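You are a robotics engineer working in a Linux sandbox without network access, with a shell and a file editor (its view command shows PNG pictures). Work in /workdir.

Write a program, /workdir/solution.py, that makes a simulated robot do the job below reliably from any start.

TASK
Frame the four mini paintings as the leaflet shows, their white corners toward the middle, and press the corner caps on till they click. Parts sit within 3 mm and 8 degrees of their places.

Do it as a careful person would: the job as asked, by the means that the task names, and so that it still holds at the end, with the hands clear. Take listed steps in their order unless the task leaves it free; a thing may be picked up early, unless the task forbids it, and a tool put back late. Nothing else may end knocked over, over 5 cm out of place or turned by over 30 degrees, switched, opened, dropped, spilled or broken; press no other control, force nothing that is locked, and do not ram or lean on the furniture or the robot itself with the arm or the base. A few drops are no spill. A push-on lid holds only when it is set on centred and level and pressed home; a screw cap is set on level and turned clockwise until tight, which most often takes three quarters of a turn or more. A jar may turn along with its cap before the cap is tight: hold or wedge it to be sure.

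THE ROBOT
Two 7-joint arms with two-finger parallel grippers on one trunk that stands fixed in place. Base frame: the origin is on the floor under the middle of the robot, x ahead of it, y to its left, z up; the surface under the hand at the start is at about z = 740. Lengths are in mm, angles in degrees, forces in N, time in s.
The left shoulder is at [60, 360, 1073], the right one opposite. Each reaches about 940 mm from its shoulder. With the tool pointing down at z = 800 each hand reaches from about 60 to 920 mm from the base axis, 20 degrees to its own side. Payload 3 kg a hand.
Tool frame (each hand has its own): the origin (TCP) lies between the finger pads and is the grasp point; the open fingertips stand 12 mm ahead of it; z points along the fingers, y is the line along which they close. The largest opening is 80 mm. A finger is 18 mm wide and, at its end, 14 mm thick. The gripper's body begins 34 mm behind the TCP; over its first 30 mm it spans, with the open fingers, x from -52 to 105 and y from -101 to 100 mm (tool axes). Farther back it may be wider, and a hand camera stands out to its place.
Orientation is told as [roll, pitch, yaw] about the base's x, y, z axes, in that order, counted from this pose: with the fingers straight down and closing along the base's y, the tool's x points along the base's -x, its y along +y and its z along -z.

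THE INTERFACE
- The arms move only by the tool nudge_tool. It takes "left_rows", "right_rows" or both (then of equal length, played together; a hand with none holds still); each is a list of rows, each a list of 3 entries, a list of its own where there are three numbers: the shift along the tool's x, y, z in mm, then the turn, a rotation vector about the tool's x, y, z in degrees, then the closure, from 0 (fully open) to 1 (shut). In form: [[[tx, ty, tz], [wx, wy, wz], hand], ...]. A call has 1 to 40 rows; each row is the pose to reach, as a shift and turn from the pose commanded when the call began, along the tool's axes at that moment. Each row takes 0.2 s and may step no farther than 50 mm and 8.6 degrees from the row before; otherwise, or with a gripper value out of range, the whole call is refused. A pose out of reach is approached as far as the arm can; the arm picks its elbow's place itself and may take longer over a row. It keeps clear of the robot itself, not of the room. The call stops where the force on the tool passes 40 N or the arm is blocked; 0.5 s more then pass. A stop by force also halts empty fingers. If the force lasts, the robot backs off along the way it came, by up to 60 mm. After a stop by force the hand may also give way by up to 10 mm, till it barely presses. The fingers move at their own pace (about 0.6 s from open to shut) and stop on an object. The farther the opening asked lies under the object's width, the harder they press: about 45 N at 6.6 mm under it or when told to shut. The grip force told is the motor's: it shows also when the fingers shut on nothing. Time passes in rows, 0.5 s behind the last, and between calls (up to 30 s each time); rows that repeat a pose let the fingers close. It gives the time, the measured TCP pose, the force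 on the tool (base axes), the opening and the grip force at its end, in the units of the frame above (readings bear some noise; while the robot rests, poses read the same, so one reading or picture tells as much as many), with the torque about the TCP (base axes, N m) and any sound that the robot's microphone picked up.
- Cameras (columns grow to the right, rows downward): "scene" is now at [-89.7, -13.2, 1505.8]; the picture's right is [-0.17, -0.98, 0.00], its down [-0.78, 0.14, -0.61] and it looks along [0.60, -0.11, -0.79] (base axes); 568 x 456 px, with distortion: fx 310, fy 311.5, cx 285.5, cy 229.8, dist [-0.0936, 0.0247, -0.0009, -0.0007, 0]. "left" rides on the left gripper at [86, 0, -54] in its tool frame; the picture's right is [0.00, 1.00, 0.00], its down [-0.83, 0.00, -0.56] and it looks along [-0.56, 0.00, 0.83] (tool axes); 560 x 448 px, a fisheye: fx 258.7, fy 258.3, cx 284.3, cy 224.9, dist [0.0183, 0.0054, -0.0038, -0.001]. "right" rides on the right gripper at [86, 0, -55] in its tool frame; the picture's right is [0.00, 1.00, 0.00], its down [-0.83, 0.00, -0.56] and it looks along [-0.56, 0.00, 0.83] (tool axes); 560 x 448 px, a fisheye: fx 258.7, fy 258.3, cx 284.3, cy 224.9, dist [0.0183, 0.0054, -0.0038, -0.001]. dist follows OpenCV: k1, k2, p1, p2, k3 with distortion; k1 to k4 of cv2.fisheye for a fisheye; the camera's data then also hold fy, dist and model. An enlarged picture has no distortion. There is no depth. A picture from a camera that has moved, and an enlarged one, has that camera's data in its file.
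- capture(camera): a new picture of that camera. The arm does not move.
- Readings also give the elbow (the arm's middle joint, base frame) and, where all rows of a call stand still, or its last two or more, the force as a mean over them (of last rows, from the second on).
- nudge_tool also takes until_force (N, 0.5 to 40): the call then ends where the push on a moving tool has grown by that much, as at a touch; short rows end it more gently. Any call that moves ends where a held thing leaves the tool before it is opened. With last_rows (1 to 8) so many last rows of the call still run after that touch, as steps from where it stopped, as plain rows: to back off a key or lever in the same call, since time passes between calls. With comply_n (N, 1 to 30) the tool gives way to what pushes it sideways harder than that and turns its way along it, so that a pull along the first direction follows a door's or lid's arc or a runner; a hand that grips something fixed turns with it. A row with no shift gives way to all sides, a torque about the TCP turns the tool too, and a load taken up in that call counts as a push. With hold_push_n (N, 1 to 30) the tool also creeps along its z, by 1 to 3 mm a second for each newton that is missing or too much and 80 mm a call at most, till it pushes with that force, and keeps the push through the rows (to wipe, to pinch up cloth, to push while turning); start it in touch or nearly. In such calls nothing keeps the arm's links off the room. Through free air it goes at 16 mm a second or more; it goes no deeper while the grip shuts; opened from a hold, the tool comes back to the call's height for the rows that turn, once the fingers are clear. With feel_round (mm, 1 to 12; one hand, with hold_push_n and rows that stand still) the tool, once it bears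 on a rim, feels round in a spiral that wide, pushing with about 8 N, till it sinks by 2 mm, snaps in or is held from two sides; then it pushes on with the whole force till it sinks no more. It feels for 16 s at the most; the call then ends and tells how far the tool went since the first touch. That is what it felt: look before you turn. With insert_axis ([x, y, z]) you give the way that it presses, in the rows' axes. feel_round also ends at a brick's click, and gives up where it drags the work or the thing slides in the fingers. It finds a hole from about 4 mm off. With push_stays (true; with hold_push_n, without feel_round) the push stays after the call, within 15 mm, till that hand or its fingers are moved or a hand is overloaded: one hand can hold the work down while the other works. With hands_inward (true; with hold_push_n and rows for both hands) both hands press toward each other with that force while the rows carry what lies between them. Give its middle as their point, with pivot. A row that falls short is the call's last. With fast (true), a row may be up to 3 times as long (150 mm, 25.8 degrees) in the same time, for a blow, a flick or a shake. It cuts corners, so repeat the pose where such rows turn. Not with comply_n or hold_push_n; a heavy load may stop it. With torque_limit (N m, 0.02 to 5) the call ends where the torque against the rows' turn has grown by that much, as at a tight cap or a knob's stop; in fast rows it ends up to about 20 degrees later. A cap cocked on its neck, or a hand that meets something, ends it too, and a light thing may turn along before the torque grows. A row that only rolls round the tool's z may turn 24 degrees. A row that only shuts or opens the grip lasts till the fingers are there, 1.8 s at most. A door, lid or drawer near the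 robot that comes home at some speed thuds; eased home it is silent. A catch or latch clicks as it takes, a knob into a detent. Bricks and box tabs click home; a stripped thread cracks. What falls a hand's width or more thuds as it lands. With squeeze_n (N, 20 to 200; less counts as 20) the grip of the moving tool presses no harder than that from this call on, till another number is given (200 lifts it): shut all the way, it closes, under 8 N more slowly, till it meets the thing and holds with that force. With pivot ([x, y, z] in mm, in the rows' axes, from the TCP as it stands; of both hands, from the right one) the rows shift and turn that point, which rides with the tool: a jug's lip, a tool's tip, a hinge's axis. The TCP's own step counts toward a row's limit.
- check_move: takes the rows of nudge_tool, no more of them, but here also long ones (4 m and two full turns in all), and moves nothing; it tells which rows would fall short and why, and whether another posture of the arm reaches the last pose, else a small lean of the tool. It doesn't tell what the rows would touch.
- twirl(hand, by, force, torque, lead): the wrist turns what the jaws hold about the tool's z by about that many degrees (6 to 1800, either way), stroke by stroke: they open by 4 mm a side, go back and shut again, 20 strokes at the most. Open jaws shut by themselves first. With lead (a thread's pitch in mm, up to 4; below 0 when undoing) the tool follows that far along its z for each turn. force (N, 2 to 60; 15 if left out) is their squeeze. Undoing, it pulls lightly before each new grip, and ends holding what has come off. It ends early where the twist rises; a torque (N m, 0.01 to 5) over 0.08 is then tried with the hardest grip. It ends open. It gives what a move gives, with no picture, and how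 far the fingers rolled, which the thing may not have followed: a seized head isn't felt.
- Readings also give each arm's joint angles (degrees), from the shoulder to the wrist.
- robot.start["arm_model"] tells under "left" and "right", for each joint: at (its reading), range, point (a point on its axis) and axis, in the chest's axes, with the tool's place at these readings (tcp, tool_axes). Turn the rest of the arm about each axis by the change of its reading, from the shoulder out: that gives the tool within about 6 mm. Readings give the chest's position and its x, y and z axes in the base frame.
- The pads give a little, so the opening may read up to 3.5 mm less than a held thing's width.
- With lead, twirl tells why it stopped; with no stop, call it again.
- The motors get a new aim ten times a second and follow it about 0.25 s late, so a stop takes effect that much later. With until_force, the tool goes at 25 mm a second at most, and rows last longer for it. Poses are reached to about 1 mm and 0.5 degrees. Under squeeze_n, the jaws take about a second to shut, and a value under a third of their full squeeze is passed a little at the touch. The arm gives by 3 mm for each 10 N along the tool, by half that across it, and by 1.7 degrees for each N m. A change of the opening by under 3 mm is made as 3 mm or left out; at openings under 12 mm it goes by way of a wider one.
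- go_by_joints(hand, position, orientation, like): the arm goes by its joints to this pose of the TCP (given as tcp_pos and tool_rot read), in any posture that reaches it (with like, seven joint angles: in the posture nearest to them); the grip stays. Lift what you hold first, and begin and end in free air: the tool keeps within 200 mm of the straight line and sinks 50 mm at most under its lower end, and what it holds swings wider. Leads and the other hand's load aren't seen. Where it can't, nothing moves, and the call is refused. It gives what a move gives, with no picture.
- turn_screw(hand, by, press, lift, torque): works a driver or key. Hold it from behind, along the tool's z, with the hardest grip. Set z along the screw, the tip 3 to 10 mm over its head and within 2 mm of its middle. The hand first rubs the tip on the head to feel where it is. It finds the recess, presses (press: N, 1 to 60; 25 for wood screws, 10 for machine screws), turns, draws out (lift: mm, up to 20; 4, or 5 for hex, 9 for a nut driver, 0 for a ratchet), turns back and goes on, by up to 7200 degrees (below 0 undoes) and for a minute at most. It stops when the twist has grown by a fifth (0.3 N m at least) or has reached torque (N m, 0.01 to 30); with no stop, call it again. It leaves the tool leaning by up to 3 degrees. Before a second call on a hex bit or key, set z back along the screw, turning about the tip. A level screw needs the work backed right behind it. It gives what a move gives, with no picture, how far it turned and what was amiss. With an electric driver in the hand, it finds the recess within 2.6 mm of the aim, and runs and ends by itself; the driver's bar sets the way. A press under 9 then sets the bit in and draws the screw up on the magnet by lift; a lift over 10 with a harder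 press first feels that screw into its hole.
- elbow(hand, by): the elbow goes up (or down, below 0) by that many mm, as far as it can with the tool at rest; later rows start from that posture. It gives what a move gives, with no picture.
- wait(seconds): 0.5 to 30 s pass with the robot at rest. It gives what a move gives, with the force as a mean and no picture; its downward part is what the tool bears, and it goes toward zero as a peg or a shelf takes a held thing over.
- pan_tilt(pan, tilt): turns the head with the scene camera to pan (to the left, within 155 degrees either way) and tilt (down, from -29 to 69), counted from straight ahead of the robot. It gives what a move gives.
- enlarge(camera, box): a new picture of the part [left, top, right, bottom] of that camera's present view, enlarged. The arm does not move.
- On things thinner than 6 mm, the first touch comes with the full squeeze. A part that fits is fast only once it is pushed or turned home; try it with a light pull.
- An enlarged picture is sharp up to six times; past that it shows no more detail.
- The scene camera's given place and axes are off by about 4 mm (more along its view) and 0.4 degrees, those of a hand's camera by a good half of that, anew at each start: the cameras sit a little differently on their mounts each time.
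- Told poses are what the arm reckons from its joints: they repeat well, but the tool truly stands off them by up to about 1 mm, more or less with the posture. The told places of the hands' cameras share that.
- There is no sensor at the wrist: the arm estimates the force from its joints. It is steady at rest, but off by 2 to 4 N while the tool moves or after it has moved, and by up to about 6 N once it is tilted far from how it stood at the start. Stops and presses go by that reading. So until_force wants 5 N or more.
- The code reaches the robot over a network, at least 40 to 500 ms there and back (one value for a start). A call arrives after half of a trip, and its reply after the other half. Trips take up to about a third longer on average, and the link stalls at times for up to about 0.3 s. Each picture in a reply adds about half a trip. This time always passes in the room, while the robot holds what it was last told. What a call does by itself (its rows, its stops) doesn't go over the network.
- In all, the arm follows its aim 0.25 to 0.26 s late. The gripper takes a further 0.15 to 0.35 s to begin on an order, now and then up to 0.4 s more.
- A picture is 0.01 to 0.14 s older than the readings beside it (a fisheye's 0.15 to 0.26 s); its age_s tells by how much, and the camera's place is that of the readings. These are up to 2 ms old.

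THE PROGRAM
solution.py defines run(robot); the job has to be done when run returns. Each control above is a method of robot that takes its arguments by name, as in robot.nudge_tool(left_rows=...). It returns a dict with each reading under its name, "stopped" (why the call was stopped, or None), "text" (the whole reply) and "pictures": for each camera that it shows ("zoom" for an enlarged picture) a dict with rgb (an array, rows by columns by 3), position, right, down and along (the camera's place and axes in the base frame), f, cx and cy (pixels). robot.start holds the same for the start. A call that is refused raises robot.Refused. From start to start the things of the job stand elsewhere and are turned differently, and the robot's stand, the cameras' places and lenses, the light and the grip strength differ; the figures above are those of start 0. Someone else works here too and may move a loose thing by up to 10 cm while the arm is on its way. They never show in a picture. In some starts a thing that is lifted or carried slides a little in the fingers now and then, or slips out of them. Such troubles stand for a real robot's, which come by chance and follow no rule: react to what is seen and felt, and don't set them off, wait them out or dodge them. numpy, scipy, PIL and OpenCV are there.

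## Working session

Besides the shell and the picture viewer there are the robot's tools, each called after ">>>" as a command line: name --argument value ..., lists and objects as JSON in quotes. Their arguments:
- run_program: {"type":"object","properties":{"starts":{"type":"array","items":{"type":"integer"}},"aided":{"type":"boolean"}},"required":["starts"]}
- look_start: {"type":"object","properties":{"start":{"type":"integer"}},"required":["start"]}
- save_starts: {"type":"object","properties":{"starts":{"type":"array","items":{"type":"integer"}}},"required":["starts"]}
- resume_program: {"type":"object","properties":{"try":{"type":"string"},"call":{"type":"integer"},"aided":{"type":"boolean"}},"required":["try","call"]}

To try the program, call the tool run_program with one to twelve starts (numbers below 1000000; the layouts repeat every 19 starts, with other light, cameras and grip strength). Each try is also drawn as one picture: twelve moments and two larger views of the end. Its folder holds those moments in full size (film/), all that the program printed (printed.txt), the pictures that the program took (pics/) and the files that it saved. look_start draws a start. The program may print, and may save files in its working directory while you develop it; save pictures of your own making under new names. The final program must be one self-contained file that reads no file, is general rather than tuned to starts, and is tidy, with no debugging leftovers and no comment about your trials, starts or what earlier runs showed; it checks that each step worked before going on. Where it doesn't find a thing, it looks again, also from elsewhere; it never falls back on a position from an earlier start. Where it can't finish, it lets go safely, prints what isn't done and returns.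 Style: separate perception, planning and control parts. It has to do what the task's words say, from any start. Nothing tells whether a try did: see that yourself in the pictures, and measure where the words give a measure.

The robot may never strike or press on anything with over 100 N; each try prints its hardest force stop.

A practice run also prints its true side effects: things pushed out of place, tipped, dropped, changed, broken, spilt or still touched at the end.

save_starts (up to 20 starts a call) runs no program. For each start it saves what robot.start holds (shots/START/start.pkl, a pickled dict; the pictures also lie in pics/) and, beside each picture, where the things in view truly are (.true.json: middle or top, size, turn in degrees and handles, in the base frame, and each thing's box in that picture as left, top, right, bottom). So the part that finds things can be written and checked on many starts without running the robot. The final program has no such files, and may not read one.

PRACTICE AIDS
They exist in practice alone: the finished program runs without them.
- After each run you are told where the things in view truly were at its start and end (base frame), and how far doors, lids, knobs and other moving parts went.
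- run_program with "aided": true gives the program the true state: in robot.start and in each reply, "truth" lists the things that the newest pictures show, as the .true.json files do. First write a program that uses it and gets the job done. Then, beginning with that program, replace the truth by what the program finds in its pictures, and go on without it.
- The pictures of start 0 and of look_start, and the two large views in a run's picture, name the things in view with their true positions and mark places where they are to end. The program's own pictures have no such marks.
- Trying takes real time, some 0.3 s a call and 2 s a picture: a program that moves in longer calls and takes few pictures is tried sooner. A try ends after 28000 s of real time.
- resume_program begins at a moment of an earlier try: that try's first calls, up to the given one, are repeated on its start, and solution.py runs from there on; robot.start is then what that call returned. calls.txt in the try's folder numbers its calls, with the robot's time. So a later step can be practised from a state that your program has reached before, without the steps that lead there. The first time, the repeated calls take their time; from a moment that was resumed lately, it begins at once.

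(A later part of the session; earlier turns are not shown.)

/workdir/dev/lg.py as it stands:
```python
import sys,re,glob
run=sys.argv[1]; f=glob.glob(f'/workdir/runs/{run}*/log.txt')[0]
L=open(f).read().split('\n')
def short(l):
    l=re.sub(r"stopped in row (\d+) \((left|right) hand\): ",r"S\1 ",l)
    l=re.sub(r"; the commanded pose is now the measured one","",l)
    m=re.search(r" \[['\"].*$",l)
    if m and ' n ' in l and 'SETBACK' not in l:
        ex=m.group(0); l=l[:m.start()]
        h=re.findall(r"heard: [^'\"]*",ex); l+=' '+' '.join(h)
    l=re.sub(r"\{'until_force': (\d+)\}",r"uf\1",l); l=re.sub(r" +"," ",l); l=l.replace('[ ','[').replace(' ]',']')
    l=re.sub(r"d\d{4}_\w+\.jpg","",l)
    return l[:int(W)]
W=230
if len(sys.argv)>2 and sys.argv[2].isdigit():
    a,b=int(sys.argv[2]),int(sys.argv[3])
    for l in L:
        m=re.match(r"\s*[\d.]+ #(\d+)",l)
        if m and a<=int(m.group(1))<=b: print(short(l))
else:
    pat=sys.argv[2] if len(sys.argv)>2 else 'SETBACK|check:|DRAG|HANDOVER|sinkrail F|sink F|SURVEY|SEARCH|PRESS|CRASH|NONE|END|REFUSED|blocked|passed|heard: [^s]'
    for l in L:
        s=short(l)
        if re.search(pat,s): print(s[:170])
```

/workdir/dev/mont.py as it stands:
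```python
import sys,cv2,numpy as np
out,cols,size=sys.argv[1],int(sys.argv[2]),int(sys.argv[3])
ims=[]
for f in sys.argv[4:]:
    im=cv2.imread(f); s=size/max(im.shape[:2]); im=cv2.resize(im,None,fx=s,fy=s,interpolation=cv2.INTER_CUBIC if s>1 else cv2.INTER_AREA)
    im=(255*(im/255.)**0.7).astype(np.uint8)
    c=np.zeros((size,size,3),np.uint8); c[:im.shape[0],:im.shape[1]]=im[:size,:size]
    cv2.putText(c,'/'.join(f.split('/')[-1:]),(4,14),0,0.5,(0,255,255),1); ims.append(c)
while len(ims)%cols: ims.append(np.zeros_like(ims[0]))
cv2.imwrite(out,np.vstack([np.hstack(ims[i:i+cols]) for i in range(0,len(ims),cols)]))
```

```bash
cd /workdir; for r in 012 013; do python3 dev/lg.py $r "first|next|examine|grip|sight|post|sink|seated|DRAG|HAND|SETB|uf[0-9]|CRASH" | sed -e 's/ q \[[^]]*\]//' -e 's/| true/|/' | cut -c1-140; done; python3 dev/mont.py v/m.png 2 450 runs/012*/d*_post.jpg runs/013*/d*_post.jpg
```

```text
 0.0 #336 first r c11.6 p0 r0 w0/0 g[0. 21. -0.] drag [-32.3 -404.4 -9.] y1 t90
 427.4 #340 examine 0.77 [-32.9 -376.1 -9.4] y2 t90 moved [-0.6 0.3 -0.4]  | short rail d[0.2 1. 0.4] y-178.0 t90
 427.4 #340 first r c10.5 p0 r0 w0/0 g[0. 21. -0.] drag [-32.9 -404.1 -9.4] y2 t90
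 429.0 #343 examine 0.83 [-33. -376.1 -9.3] y2 t90 moved [-0.1 -0.1 0.1]  | short rail d[0.2 0.9 0.5] y-178.0 t90
 429.0 #343 first r c10.5 p0 r0 w0/0 g[0.1 21.3 -0.] drag [-33. -404.1 -9.3] y2 t90
 429.0 #343 DRAG
 434.6 #347 r n 7 to [418.2 -305.1 765.7] err [0. 0.3 5.] 0.1 F [-1.0, 0.7, 1.5] gap 0.0 uf6 S7 TOUCH 
 441.0 #350 first r c6.6 p10 r0 w24/44 g[41.4 7. 0.] hand [8.3 -1.1 270.] y137 t45
 450.1 #354 examine 0.71 [-32.8 -404.5 -9.9] y-2 t90 moved [-1. -0.9 -0.6]  | short rail d[1.2 -0.4 -0.3] y178.0 t90
 450.1 #354 first r c5.5 p10 r0 w24/44 g[41.9 10. 0.] hand [7.6 -0.1 270.] y137 t45
 453.1 #357 examine 0.69 [-33. -404.4 -10.2] y-2 t90 moved [-0.2 0. -0.4]  | short rail d[1.1 -0.3 -0.7] y178.0 t90
 453.1 #357 first r c5.5 p10 r0 w24/44 g[41.9 10. 0.] hand [7.6 -0.1 270.] y137 t45
 460.0 #361 r n 10 to [460.9 -335.6 758.5] err [-0.2 -0.5 0.1] 0.2 F [-0.4, 0.8, 0.2] gap 43.8 uf8 
 462.8 #363 next r c5.0 p10 r0 w24/24 g[41.7 10.1 0.] hand [7.6 -0.1 270.] y137 t45
 462.8 #363 HANDOVER
 477.1 #370 l n 11 to [477. 65.9 1038.8] err [-0.2 0.2 -0.3] 0.3 F [-0.5, 1.8, 0.4] gap 41.6 uf8 
 486.3 #375 next l c1.4 p9 r44 w18/18 g[-13.1 0. 16.] fit [-0. 104. 21.] y180 t0
 489.7 #379 grip 0.86 slid [0.2 -0.1 0.3] [-0.1 -0.2 0.] | short rail d[-0.2 -0.8 -0.8] y0.0 t0
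 489.7 #380 post 0.88 [0. -0.3 -0.] 
 489.7 #380 sight board [-1.4 -0.8 -0.8] target [-1.6 -1.2 -0.8] sup 0.69 
 496.0 #385 l n 4 to [464.2 173. 809.5] err [-0.1 -0.1 0.4] 0.1 F [-0.5, 0.7, 1.0] gap 17.1 uf7 
 496.0 #385 sink True [-0.1 -0.1 0.4]
 497.6 #386 l n 5 to [464.2 176.4 809.7] err [-0.4 -1.2 0.3] 0.2 F [-0.5, -2.9, 1.0] gap 17.1 uf6 
 500.1 #387 l n 8 to [463.8 175.2 791.] err [0.7 0.6 3.8] 0.2 F [-0.8, -2.0, 1.4] gap 17.1 uf8 S8 TOUCH 
 500.1 #387 sinkrail True [0.3 2.8 -0.2]
 503.4 #391 seated 0.75 [0.3 2.3 -0.1] [-1.8 -0.3 -0.1]  | short rail d[0.2 0.2 -0.4] y0.0 t0
 0.0 #269 first l c5.1 p0 r0 w18/38 g[17.1 0. 19.7] fit [84. 0. 21.] y90 t0
 372.6 #273 examine 0.80 [-94.5 381.2 -5.3] y174 t0 moved [-0.4 0.8 -0.]  | long rail d[0.5 -0.7 -0.1] y174.0 t0
 372.6 #273 first l c4.3 p0 r0 w18/38 g[17.1 0. 19.7] fit [84. -0. 21.] y90 t0
 374.6 #276 examine 0.85 [-94.4 381.3 -5.3] y174 t0 moved [0.1 0.1 0.]  | long rail d[0.5 -0.7 -0.1] y174.0 t0
 374.6 #276 first l c4.3 p0 r0 w18/38 g[17.1 0. 19.7] fit [84. -0. 21.] y90 t0
 381.1 #280 l n 10 to [389.6 302. 771.6] err [0.2 0.3 -0.4] 0.3 F [0.4, -2.2, 1.7] gap 38.4 uf8 
 384.1 #282 next l c1.2 p0 r0 w18/18 g[16.9 0. 19.3] fit [84. -0. 21.] y90 t0
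 388.7 #286 grip 0.83 slid [-0.1 -0.1 0.4] [-0. -0.2 0.2] | long rail d[-0. -0.7 -0.3] y90.0 t0
 388.7 #287 post 0.77 [1. -0.2 0.] 
 388.7 #287 sight board [-1. 0.6 0.3] target [-0.1 0.3 0.5] sup 0.57 
 394.7 #290 l n 9 to [584.4 -64.1 812.9] err [-0.4 -0.6 0.3] 0.2 F [0.1, -1.3, 1.3] gap 16.9 uf7 
 394.7 #290 sink True [-0.4 -0.6 0.3]
 396.5 #291 l n 5 to [587.7 -64.4 813.] err [-2.5 -0.4 -0.] 0.1 F [-1.9, -1.0, 1.9] gap 16.9 uf6 S5 TOUCH 
 399.1 #292 l n 8 to [585.2 -64.8 794.4] err [0.1 0.1 4.3] 0.1 F [-0.6, -0.5, 1.1] gap 16.9 uf8 S8 TOUCH 
 399.1 #292 sinkrail True [0.9 -0.6 0.3]
 402.4 #296 seated 0.85 [0.5 -0.2 0.] [-0.3 -0.1 0.]  | long rail d[-0.3 -0.2 -0.3] y90.0 t0
```

View /workdir/v/m.png

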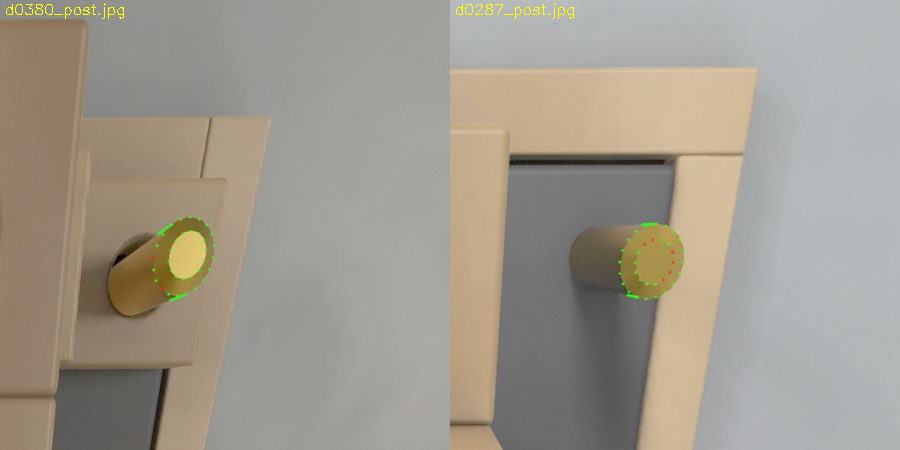

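```bash
cd /workdir; sleep 200; cat /tmp/plan.txt | sed -e 's/  */ /g' | cut -c1-150 | grep -v "^ cap.*DOWN" | head -80
```

```text
0 19 takes 8s
1 16 takes 8s
 short rail[ 9. -392. -9.]t90 r c6.6 p-10 r0 w24/36 x-55 HAND c4.1 x0 [ 8. 15. 6. 108. 43. 77. -34.] [ 25. 18. 15. 114. 58. 13. -155.] fit p-0 c1.0 3s
2 18 takes 10s
3 22 takes 16s
 long rail[-94. 378. -6.]t0 l c5.1 p-0 r0 w18/38 x17 fit p-0 c1.2 0s
4 19 takes 10s
5 17 takes 10s
 short rail[ 82. -392. -9.]t90 r c6.7 p-0 r0 w24/31 x-39 HAND c4.5 x13 [ 22. 20. 17. 113. 49. 6. -151.] [ 10. 26. 6. 92. 38. 85. -36.] fit p0 c1.0 4s
6 17 takes 6s
7 18 takes 8s
 short rail[ -78. -385. -8.]t90 r c7.9 p10 r0 w24/31 x-52 HAND c4.7 x26 [ 21. 23. 15. 107. 54. 16. -165.] [ 9. 19. 6. 103. 42. 77. -22.] fit p0 c1.1 4
8 19 takes 13s
 short rail[ -32. -376. -9.]t90 r c11.6 p0 r0 w0/0 x0 DRAG
 short rail[ -32. -404. -9.]t90 r c5.3 p10 r0 w24/44 x41 HAND c3.6 x-13 [ 21. 23. 11. 102. 54. 36. 1.] [ 9. 13. 8. 113. 52. 60. -33.] fit p-0 c1.1 5s
9 18 takes 6s
 spacer[-184. 233. 8.]t34 l c12.0 p44 r22 w52/72 x0 DOWN p55 t15 [-140. -192. 14.] c8.1 1s
10 19 takes 12s
 spacer[-203. 263. -2.]t90 l c13.5 p30 r0 w52/72 x0 DOWN p30 t90 [-140. 192. 16.] c12.2 1s
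 spacer[-140. 192. 16.]t90 r c13.5 p60 r0 w52/72 x0 DOWN p-15 t15 [-140. 192. 14.] c10.1 1s
 long rail[ -1. 386. -9.]t90 l c6.8 p0 r0 w24/28 x51 HAND c4.2 x-0 [ 21. 20. 17. 112. 49. 7. -152.] [ 10. 28. 6. 89. 38. 86. -35.] fit p0 c1.5 4s
11 17 takes 6s
 spacer[-189. 103. 1.]t59 r c7.7 p-9 r0 w52/72 x0 DOWN p50 t0 [-114. -192. 10.] c6.2 1s
12 17 takes 5s
13 19 takes 12s
 short rail[ -12. -389. -9.]t90 r c6.7 p-10 r0 w24/31 x-55 HAND c4.3 x0 [ 8. 15. 6. 108. 43. 77. -34.] [ 25. 18. 15. 114. 58. 13. -155.] fit p-0 c1.2 
14 23 takes 13s
15 18 takes 7s
 spacer[-201. 252. -2.]t90 r c13.7 p-0 r0 w52/72 x0 DOWN p-0 t90 [-114. -224. 16.] c12.1 2s
 spacer[-114. -224. 16.]t90 r c12.2 p50 r0 w52/72 x0 DOWN p-20 t20 [ -88. -256. 15.] c10.4 1s
16 18 takes 11s
 short rail[ 8. -392. -9.]t90 r c6.4 p0 r0 w24/31 x-52 HAND c4.2 x0 [ 21. 20. 17. 112. 49. 7. -152.] [ 10. 28. 6. 89. 37. 86. -35.] fit p0 c1.1 3s
17 17 takes 7s
18 19 takes 5s
 pink painting[114. 165. 9.]t0 l c7.4 p-10 r0 w50/62 x15 DOWN p-10 t0 [-114. -192. 8.] c5.6 0s
```

```bash
cd /workdir && ls && cat build.sh && wc -l src/*.py
```

```text
all_truth.txt
build.sh
data
dev
pics
runs
shots
solution.py
src
src_v1
src_v2
start0
v
#!/bin/sh
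cd /workdir; cat src/a_geometry.py src/c_robot.py src/d_picture.py src/e_kit.py src/f_find.py src/g_plan.py src/h_control.py src/i_job.py "$@" > solution.py
   188 src/a_geometry.py
    85 src/c_robot.py
   272 src/d_picture.py
   178 src/e_kit.py
   469 src/f_find.py
   426 src/g_plan.py
   163 src/h_control.py
   435 src/i_job.py
  2216 total
```

```bash
cd /workdir && cat src/i_job.py
```

```text
# ======================================================================================
# Control: the job
# ======================================================================================

class Unfinished(Exception):
    """The job cannot go on."""


class Job:
    SURVEY_POINTS = ((-110, 150), (70, 150), (70, 380), (-110, 380))
    LOOK_HEIGHTS = (70, 28, 28, 28)
    MOST_STEPS = 220

    def __init__(self, robot):
        self.robot = robot
        self.hands = [Hand(robot, side) for side in ('left', 'right')]
        self.scene = Scene(find_board_roughly(Picture(robot.start['pictures']['scene']))[0])
        self.planner = Planner(self.scene, self.hands)
        self.survey_distances = iter((300, 250, 340, 280, 230, 320))

    # ---------------------------------------------------------------------------------- moving about

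    def travel(self, hand, goal, *then):
        """Bring a hand to a pose, if it can also go on from there through the poses in then."""
        other = self.planner.other(hand)
        if not other.parked and not other.load:
            self.park(other)
        if not self.follow_route(hand, goal, *then):
            hand.reach.failed.append(goal)
            raise Setback('no way there')

    def follow_route(self, hand, goal, *then):
        for path in itertools.islice(self.planner.routes(hand, goal), 4):
            if hand.can_follow([*path, *then]):
                hand.go(*path)
                hand.raise_elbow()
                return True
        return False

    def park(self, hand):
        if not any(self.follow_route(hand, goal) for goal in self.planner.parking(hand)):
            raise Setback('no way to the side')
        hand.parked = True

    def rise(self, hand, height):
        """Lift a hand straight up, slowly at first."""
        start = hand.aim
        hand.go(*[raised(start, step) for step in (3, 8, 16) if step < height], raised(start, height), pace=25)

    def recover(self):
        """After a setback, find out what the hands still hold and bring them clear of the table."""
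        for hand in self.hands:
            if hand.parked:
                continue
            hand.play([hand.aim])
            if hand.load and not hand.holds_load():
                self.scene.parts.remove(hand.load.part)
                hand.load = None
            lowest = apply(hand.aim, hand.body().corners())[:, 2].min() - self.scene.board[2, 3]
            if lowest < CRUISE_HEIGHT - 10:
                hand.play(dense([hand.aim, raised(hand.aim, CRUISE_HEIGHT - lowest)], 10))

    # ---------------------------------------------------------------------------------- looking

    def view(self, hand, point, distance):
        """Bring a hand's camera to look at a point."""
        for _ in range(3):
            cost, tool = self.planner.view(hand, point, distance)
            try:
                if np.isfinite(cost):
                    return self.travel(hand, tool)
            except Setback:
                self.recover()
        raise Setback('no view')

    def best_viewer(self, point, distance):
        return min(self.hands, key=lambda hand: self.planner.view(hand, point, distance)[0] + hand.parked)

    def look_round(self, hand, distance):
        """Pictures of a hand's half of the table. The first ones also serve to calibrate its camera."""
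        taken, hand.opening = [], 80.0
        for x, y in self.SURVEY_POINTS:
            try:
                self.view(hand, apply(self.scene.board, (x, y * hand.outward, 5)), distance)
            except Setback:
                continue
            if len(hand.pad_pictures) < 4:
                hand.calibrate()
            taken.append((hand.look(), hand.mount))
        for picture, mount in taken:
            picture.frame = picture.frame @ inverse(mount) @ hand.mount
        return [picture for picture, _ in taken]

    def survey(self, distance):
        """Look over the table with both hands, and find the board, the leaflet and all loose parts anew."""
        scene = self.scene
        pictures = {hand: self.look_round(hand, distance) for hand in self.hands}
        views = [picture for hand in self.hands for picture in pictures[hand]]
        scene.parts = [part for part in scene.parts if part.place is not None]
        board = register(views, scene.surveyed_board, scene.lying()) if views else scene.board
        if support(BOARD, board, views, scene.lying())[0] < 0.3:
            return self.overview()
        scene.move_board(board, surveyed=True)
        for hand in self.hands:
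            if pictures[hand]:
                hand.grey = np.median([board_grey(picture, board) for picture in pictures[hand]], axis=0)
            for picture in pictures[hand]:
                picture.grey = hand.grey
        leaflet = find_leaflet(views, board)
        if leaflet is not None:
            scene.leaflet = leaflet_boxes().moved(inverse(board) @ leaflet)
        scene.parts += find_parts(views, scene, scene.spots())

    def overview(self):
        """Look for the board with the head's camera, with the hands out of its way."""
        self.withdraw()
        found = []
        for pan in (-20, 20, 0):
            self.robot.pan_tilt(pan=pan, tilt=52)
            found.append(find_board_roughly(Picture(self.robot.capture(camera='scene')['pictures']['scene'])))
        self.scene.move_board(max(found, key=lambda entry: entry[1])[0], surveyed=True)

    def anchor(self, picture):
        """Make the scene agree with where a picture shows the board."""
        scene = self.scene
        board = fit(BOARD, scene.surveyed_board, [picture], (1.5, 1.5, 0.6, 0.01, 0.01, 0.15), (4, 2.5, 1.2), scene.lying())
        if support(BOARD, board, [picture], scene.lying())[0] > 0.3:
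            scene.move_board(board)

    def search_near(self, hand, point):
        """Look for the missing parts round a point, first from where the hand is and then from higher up."""
        pictures, missing = [], len(self.scene.missing())
        for distance in (None, 240):
            if distance:
                self.view(hand, point, distance)
            pictures.append(hand.look())
            self.anchor(pictures[-1])
            found = find_parts(pictures, self.scene, self.scene.spots(point))
            self.scene.parts += [part for part in found if distance or part.score > 0.35]
            if len(self.scene.missing()) < missing:
                break

    def inspect(self, hand, part, pictures):
        """Take a close picture of a loose part, add it to the hand's pictures, and settle the part's pose by them."""
        if not pictures:
            self.anchor(hand.look())
        pictures.append(hand.look(part.kind.box.grown(14).moved(part.frame).corners()))
        seen = examine(part, pictures, self.scene.board, self.scene.screens(part))
        if seen.score < CLEAR_SCORE:
            self.scene.refute(part)
            self.recover()
            self.search_near(hand, part.frame[:3, 3])
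            raise Setback('the part is not where it was')
        part.frame = seen.frame

    # ---------------------------------------------------------------------------------- taking a part

    def choose(self, parts):
        """The loose part to deal with next: one that lies well, near the hand at work."""
        def trouble(part):
            distance = min(np.linalg.norm(part.frame[:2, 3] - hand.pose[:2, 3]) + 400 * hand.parked for hand in self.hands)
            off = self.scene.overhang(part) > -5
            return 2 * part.setbacks + (off or tilt(part.frame) > 5) - (part.detours > 0) + distance / 1000

        return min(parts, key=trouble)

    def fetch(self, part):
        """Go to a loose part, looking at it on the way down, and take it."""
        def hidden(hand, tool):
            return not part.kind.slender and self.planner.hidden(hand, tool, part.frame[:3, 3]) > 0.3

        move, pictures = self.planner.first_move(part), {hand: [] for hand in self.hands}
        if move is None or hidden(move.hand, raised(move.hold.tool, self.LOOK_HEIGHTS[0])):
            hand = move.hand if move else self.best_viewer(part.frame[:3, 3], 150)
            self.view(hand, part.frame[:3, 3], 150)
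            self.inspect(hand, part, pictures[hand])
            move = self.planner.first_move(part)
        for height in self.LOOK_HEIGHTS:
            if move is None:
                break
            hand = move.hand
            hand.opening = move.hold.opening
            self.travel(hand, raised(move.hold.tool, height), move.hold.tool)
            if not (pictures[hand] and hidden(hand, hand.pose)):
                self.inspect(hand, part, pictures[hand])
            move = self.planner.first_move(part)
            if move and move.hand is hand and height < 40 and in_line(move.hold.tool, hand.pose):
                return self.drag(move, part) if move.dragged else self.take(hand, part, move.hold)
        raise Setback('no good hold')

    def take(self, hand, part, hold):
        hand.opening = hold.opening
        hand.align(raised(hold.tool, 24))
        if hand.lower(hold.tool, 8) < 2.5:
            miss = (inverse(hold.tool) @ hand.pose)[:3, 3] * (1, 0, 1)
            if hand.grip(Load(part, hold.grip @ shift(*miss), hold.width)):
                return self.rise(hand, 30)
            hand.set_opening(hold.opening)
        hand.reach.failed.append(hold.tool)
        raise Setback('the jaws did not get the part')

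    def drag(self, move, part):
        """Draw a part over the table under the tips of the shut fingers."""
        hand, pull = move.hand, (move.target - part.frame)[:3, 3]
        hand.align(raised(move.hold.tool, 10))
        if abs(hand.lower(raised(move.hold.tool, -5), 6) - 5) > 4:
            raise Setback('the fingers did not come down on the part')
        start = hand.pose
        hand.rub(np.outer([0, 0, *np.linspace(0, 1, 12), 1], pull), 6)
        part.frame = shift(*(hand.pose - start)[:2, 3]) @ part.frame
        part.detours += 1
        self.rise(hand, 45)

    # ---------------------------------------------------------------------------------- bringing it somewhere

    def deliver(self, hand):
        """Make one move with the part that a hand holds."""
        move = self.planner.next_move(hand)
        if move is None:
            raise Unfinished(f'there is nowhere to put a {hand.load.part.kind.name}')
        if move.place is not None:
            self.fit_in(move)
        elif move.takeover is not None:
            self.hand_over(move)
        else:
            self.set_down(move)

    def check_grip(self, hand, pictures):
        load = hand.load
        grip, score = measure_grip(load.part.kind, hand.pose, load.grip, pictures)
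        if score > 0.3:
            load.grip, load.part.frame = grip, hand.pose @ inverse(grip)

    def set_down(self, move):
        hand, part = move.hand, move.hand.load.part
        tool = move.target @ hand.load.grip
        self.travel(hand, raised(tool, 22), tool)
        if hand.lower(raised(tool, -1), 6) > 6:
            hand.reach.failed.append(tool)
            raise Setback('the spot is not free')
        hand.release(move.opening)
        part.frame = at_rest(part.kind, part.frame, self.scene.board)
        part.detours += 1
        self.rise(hand, 45)

    def hand_over(self, move):
        giver, taker, load = move.hand, self.planner.other(move.hand), move.hand.load
        kind, hold = load.part.kind, move.takeover
        self.travel(giver, move.target @ load.grip)
        taker.opening = hold.opening
        tool = load.part.frame @ hold.grip
        self.travel(taker, tool @ shift(z=-60), tool)
        screens = (HAND + finger_boxes(giver.gap)).moved(giver.pose)
        frame = fit(kind.shape, load.part.frame, [taker.look()], (3, 3, 3, 2, 2, 2), (6, 4, 2, 1), screens)
        tool = frame @ hold.grip
        taker.align(tool @ shift(z=-25))
        taker.lower(tool, 8)
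        if apart(taker.pose, tool)[0] > 3 or not taker.grip(Load(load.part, hold.grip, hold.width)):
            load.part.held = True
            taker.set_opening(hold.opening)
            taker.go(taker.aim @ shift(z=-60), pace=15)
            taker.reach.failed.append(tool)
            raise Setback('the other hand did not get the part')
        giver.release(move.opening)
        load.part.held = True
        giver.go(giver.aim @ shift(z=-15), giver.aim @ shift(z=-70), pace=20)
        self.park(giver)

    def sight_place(self, hand, end):
        """Measure the held part and the board in the same pictures. Returns where the part has to go."""
        kind, scene = hand.load.part.kind, self.scene
        if kind.slender:
            focus = apply(hand.pose, grid([0, 95], [-25, 25], [0, 40]))
        else:
            focus = (kind.box.grown(6).moved(hand.load.part.frame) + kind.box.grown(10).moved(scene.board @ end)).corners()
        pictures = [hand.look(), hand.look(focus)]
        self.check_grip(hand, pictures)
        occluders = scene.lying().grown(0.5) + hand.load.part.solids.grown(1)
        scene.move_board(fit(BOARD, scene.surveyed_board, pictures, (2, 2, 1, 0.01, 0.01, 0.2), (4, 2.5, 1.2), occluders))
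        board = fit(BOARD, scene.board, pictures, (1, 1, 1, 0.3, 0.3, 0.1), (2, 1.2, 1), occluders)
        if kind is CAP or kind.slender:
            near = pictures[0].eye if kind.slender else hand.pose[:3, 3]
            tip = min((board @ shift(*pin) for pin in PINS if pin[2] == POST_TOP), key=lambda tip: np.linalg.norm(tip[:3, 3] - near))
            picture = hand.look(Boxes(tip, (12, 12, 6)).corners()) if kind.slender else pictures[1]
            post, score = find_post(tip, [picture], hand.load.part.solids)
            board = post @ inverse(tip) @ board if score > 0.45 else board
        return board @ end

    def fit_in(self, move):
        """Set the held part on its place, let go, and see that it sits there."""
        hand, load = move.hand, move.hand.load
        part, kind = load.part, load.part.kind
        end, planned = inverse(self.scene.board) @ move.target, move.target @ load.grip
        outward = unit((move.target - self.scene.board)[:3, 3] * (1, 1, 0))
        self.travel(hand, shift(*-26 * outward * kind.slender) @ raised(planned, kind.lead + 14), planned)
        load.tries += 1
        target = self.sight_place(hand, end)
        tool = target @ load.grip
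        if not in_line(tool, planned, 6, 6) or abs(tool - planned)[2, 3] > 5:
            return
        if kind.slender:
            hand.go(raised(tool, kind.lead + 14), pace=15)
        hand.align(raised(tool, kind.lead + 3))
        hand.clicks = 0
        if not (self.sink_rail(hand, tool, outward) if kind.slender else self.sink(hand, tool, 5.5 if kind is CAP else 3.0)):
            self.rise(hand, (raised(tool, kind.lead + 14) - hand.pose)[2, 3])
            return
        clicked = kind is CAP and self.press_cap(hand)
        hand.release(move.opening)
        self.rise(hand, 60)
        self.confirm(hand, part, move.place, target, clicked)

    def sink(self, hand, tool, slack, beyond=4.0):
        """Lower the held part over its pins, feeling for them if need be. Returns whether it got to within slack."""
        if hand.lower(raised(tool, -beyond), 7) - beyond < slack:
            return True
        hand.feel_round(3)
        if (hand.pose - tool)[2, 3] < slack:
            return True
        return hand.lower(raised(hand.aim, (tool - hand.aim)[2, 3] - beyond), 7) - beyond < slack

    def sink_rail(self, hand, tool, outward):
        """Thread a rail on its posts, and lean it outward on them before it goes down, so that the laps clear each other."""
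        if not self.sink(hand, raised(tool, 14.5), 3.0, 0.0):
            return False
        hand.lean(outward)
        if hand.lower(raised(hand.aim, (tool - hand.aim)[2, 3] - 4), 8) - 4 > 3:
            along = np.cross(EZ, outward)
            hand.rub([outward + step * along for step in (0, 1.2, 2.4, 2.4, 0, -2.4, -2.4, 0, 2.4, 2.4, 0, -2.4, -2.4, 0, 0, 0)], 12)
        return (hand.pose - tool)[2, 3] < 3

    def press_cap(self, hand):
        """Push the held cap down until it clicks."""
        for force in (20, 28):
            if not hand.clicks:
                hand.lower(raised(hand.aim, -14), force)
        return hand.clicks > 0

    def confirm(self, hand, part, place, target, clicked):
        """See whether a part that was let go sits on its place, pressing it home if it stands proud."""
        kind = part.kind
        for pressed in (False, True):
            pictures = [hand.look(kind.box.grown(10).moved(target).corners())] + [hand.look() for _ in range(kind.slender)]
            seen = find_seated(kind, target, pictures, self.scene.screens(part))
            corners = (apply(seen.frame, kind.box.corners()) - apply(target, kind.box.corners()))
            proud, aside = corners[:, 2].max(), np.linalg.norm((seen.frame - target)[:2, 3])
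            if seen.score > 0.3 and aside < 2.5 and proud < 2.8 and (kind is not CAP or clicked or proud < 1.5):
                part.frame, part.place = self.scene.board @ place, place
                return
            if pressed or seen.score < 0.3 or aside > 2.5:
                break
            clicked = self.press_home(hand, seen) or clicked
        part.frame = seen.frame
        raise Setback('the part does not sit on its place')

    def press_home(self, hand, part):
        """Press on the highest part of a part's top with the shut fingers. Returns whether it clicked."""
        start, kind = hand.aim, part.kind
        tops = apply(part.frame, grid([-0.5, 0.5] if kind.slender else [0], [0], [1]) * kind.half)
        tool = pose(swing(start[:3, 2], -EZ) @ start[:3, :3], tops[np.argmax(tops[:, 2])] + 12 * EZ)
        hand.opening, hand.clicks = 0.0, 0
        hand.go(raised(tool, 40))
        hand.align(raised(tool, 8))
        hand.lower(raised(tool, -kind.lead - 10), 30 if kind is CAP else 15)
        hand.go(raised(tool, 40), start)
        return hand.clicks > 0

    # ---------------------------------------------------------------------------------- the whole

    def advance(self):
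        """Take the next step: bring a held part somewhere, fetch a loose one, or look for one."""
        holder = next((hand for hand in self.hands if hand.load), None)
        if holder:
            self.deliver(holder)
        elif self.scene.due():
            part = self.choose(self.scene.due())
            if part.setbacks > 12:
                raise Unfinished(f'a {part.kind.name} cannot be taken')
            part.setbacks += 1
            self.fetch(part)
            part.setbacks -= 1
        else:
            distance = next(self.survey_distances, None)
            if distance is None:
                raise Unfinished('a part cannot be found')
            self.survey(distance)

    def assemble(self):
        for _ in range(self.MOST_STEPS):
            if not self.scene.step():
                return
            try:
                self.advance()
            except Setback:
                self.recover()
        raise Unfinished('too many tries failed')

    def let_go(self, hand):
        """Put down whatever a hand still holds: on a free spot or, failing that, right below it."""
        for _ in range(3):
            move = hand.load and self.planner.putting_away(hand)
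            try:
                if move:
                    self.set_down(move)
            except Setback:
                self.recover()
        if hand.load:
            hand.play(dense([hand.aim, raised(hand.aim, self.scene.board[2, 3] - 20 - hand.aim[2, 3])], 10)[:40], until_force=6)
            hand.release(hand.gap + 10)
            self.recover()

    def withdraw(self):
        """Bring both hands off to the sides, as far as they can get there."""
        for hand in self.hands * 2:
            try:
                if not hand.parked:
                    self.park(hand)
            except Setback:
                self.recover()

    def do(self):
        try:
            self.assemble()
        except Unfinished as reason:
            for hand in self.hands:
                self.let_go(hand)
            left = [f'{len(self.scene.free_places(kind))} x {kind.name}' for kind in KINDS if self.scene.free_places(kind)]
            print(f'Not finished: {reason}. Not fitted: {", ".join(left)}.')
        self.withdraw()


def run(robot):
    Job(robot).do()
```

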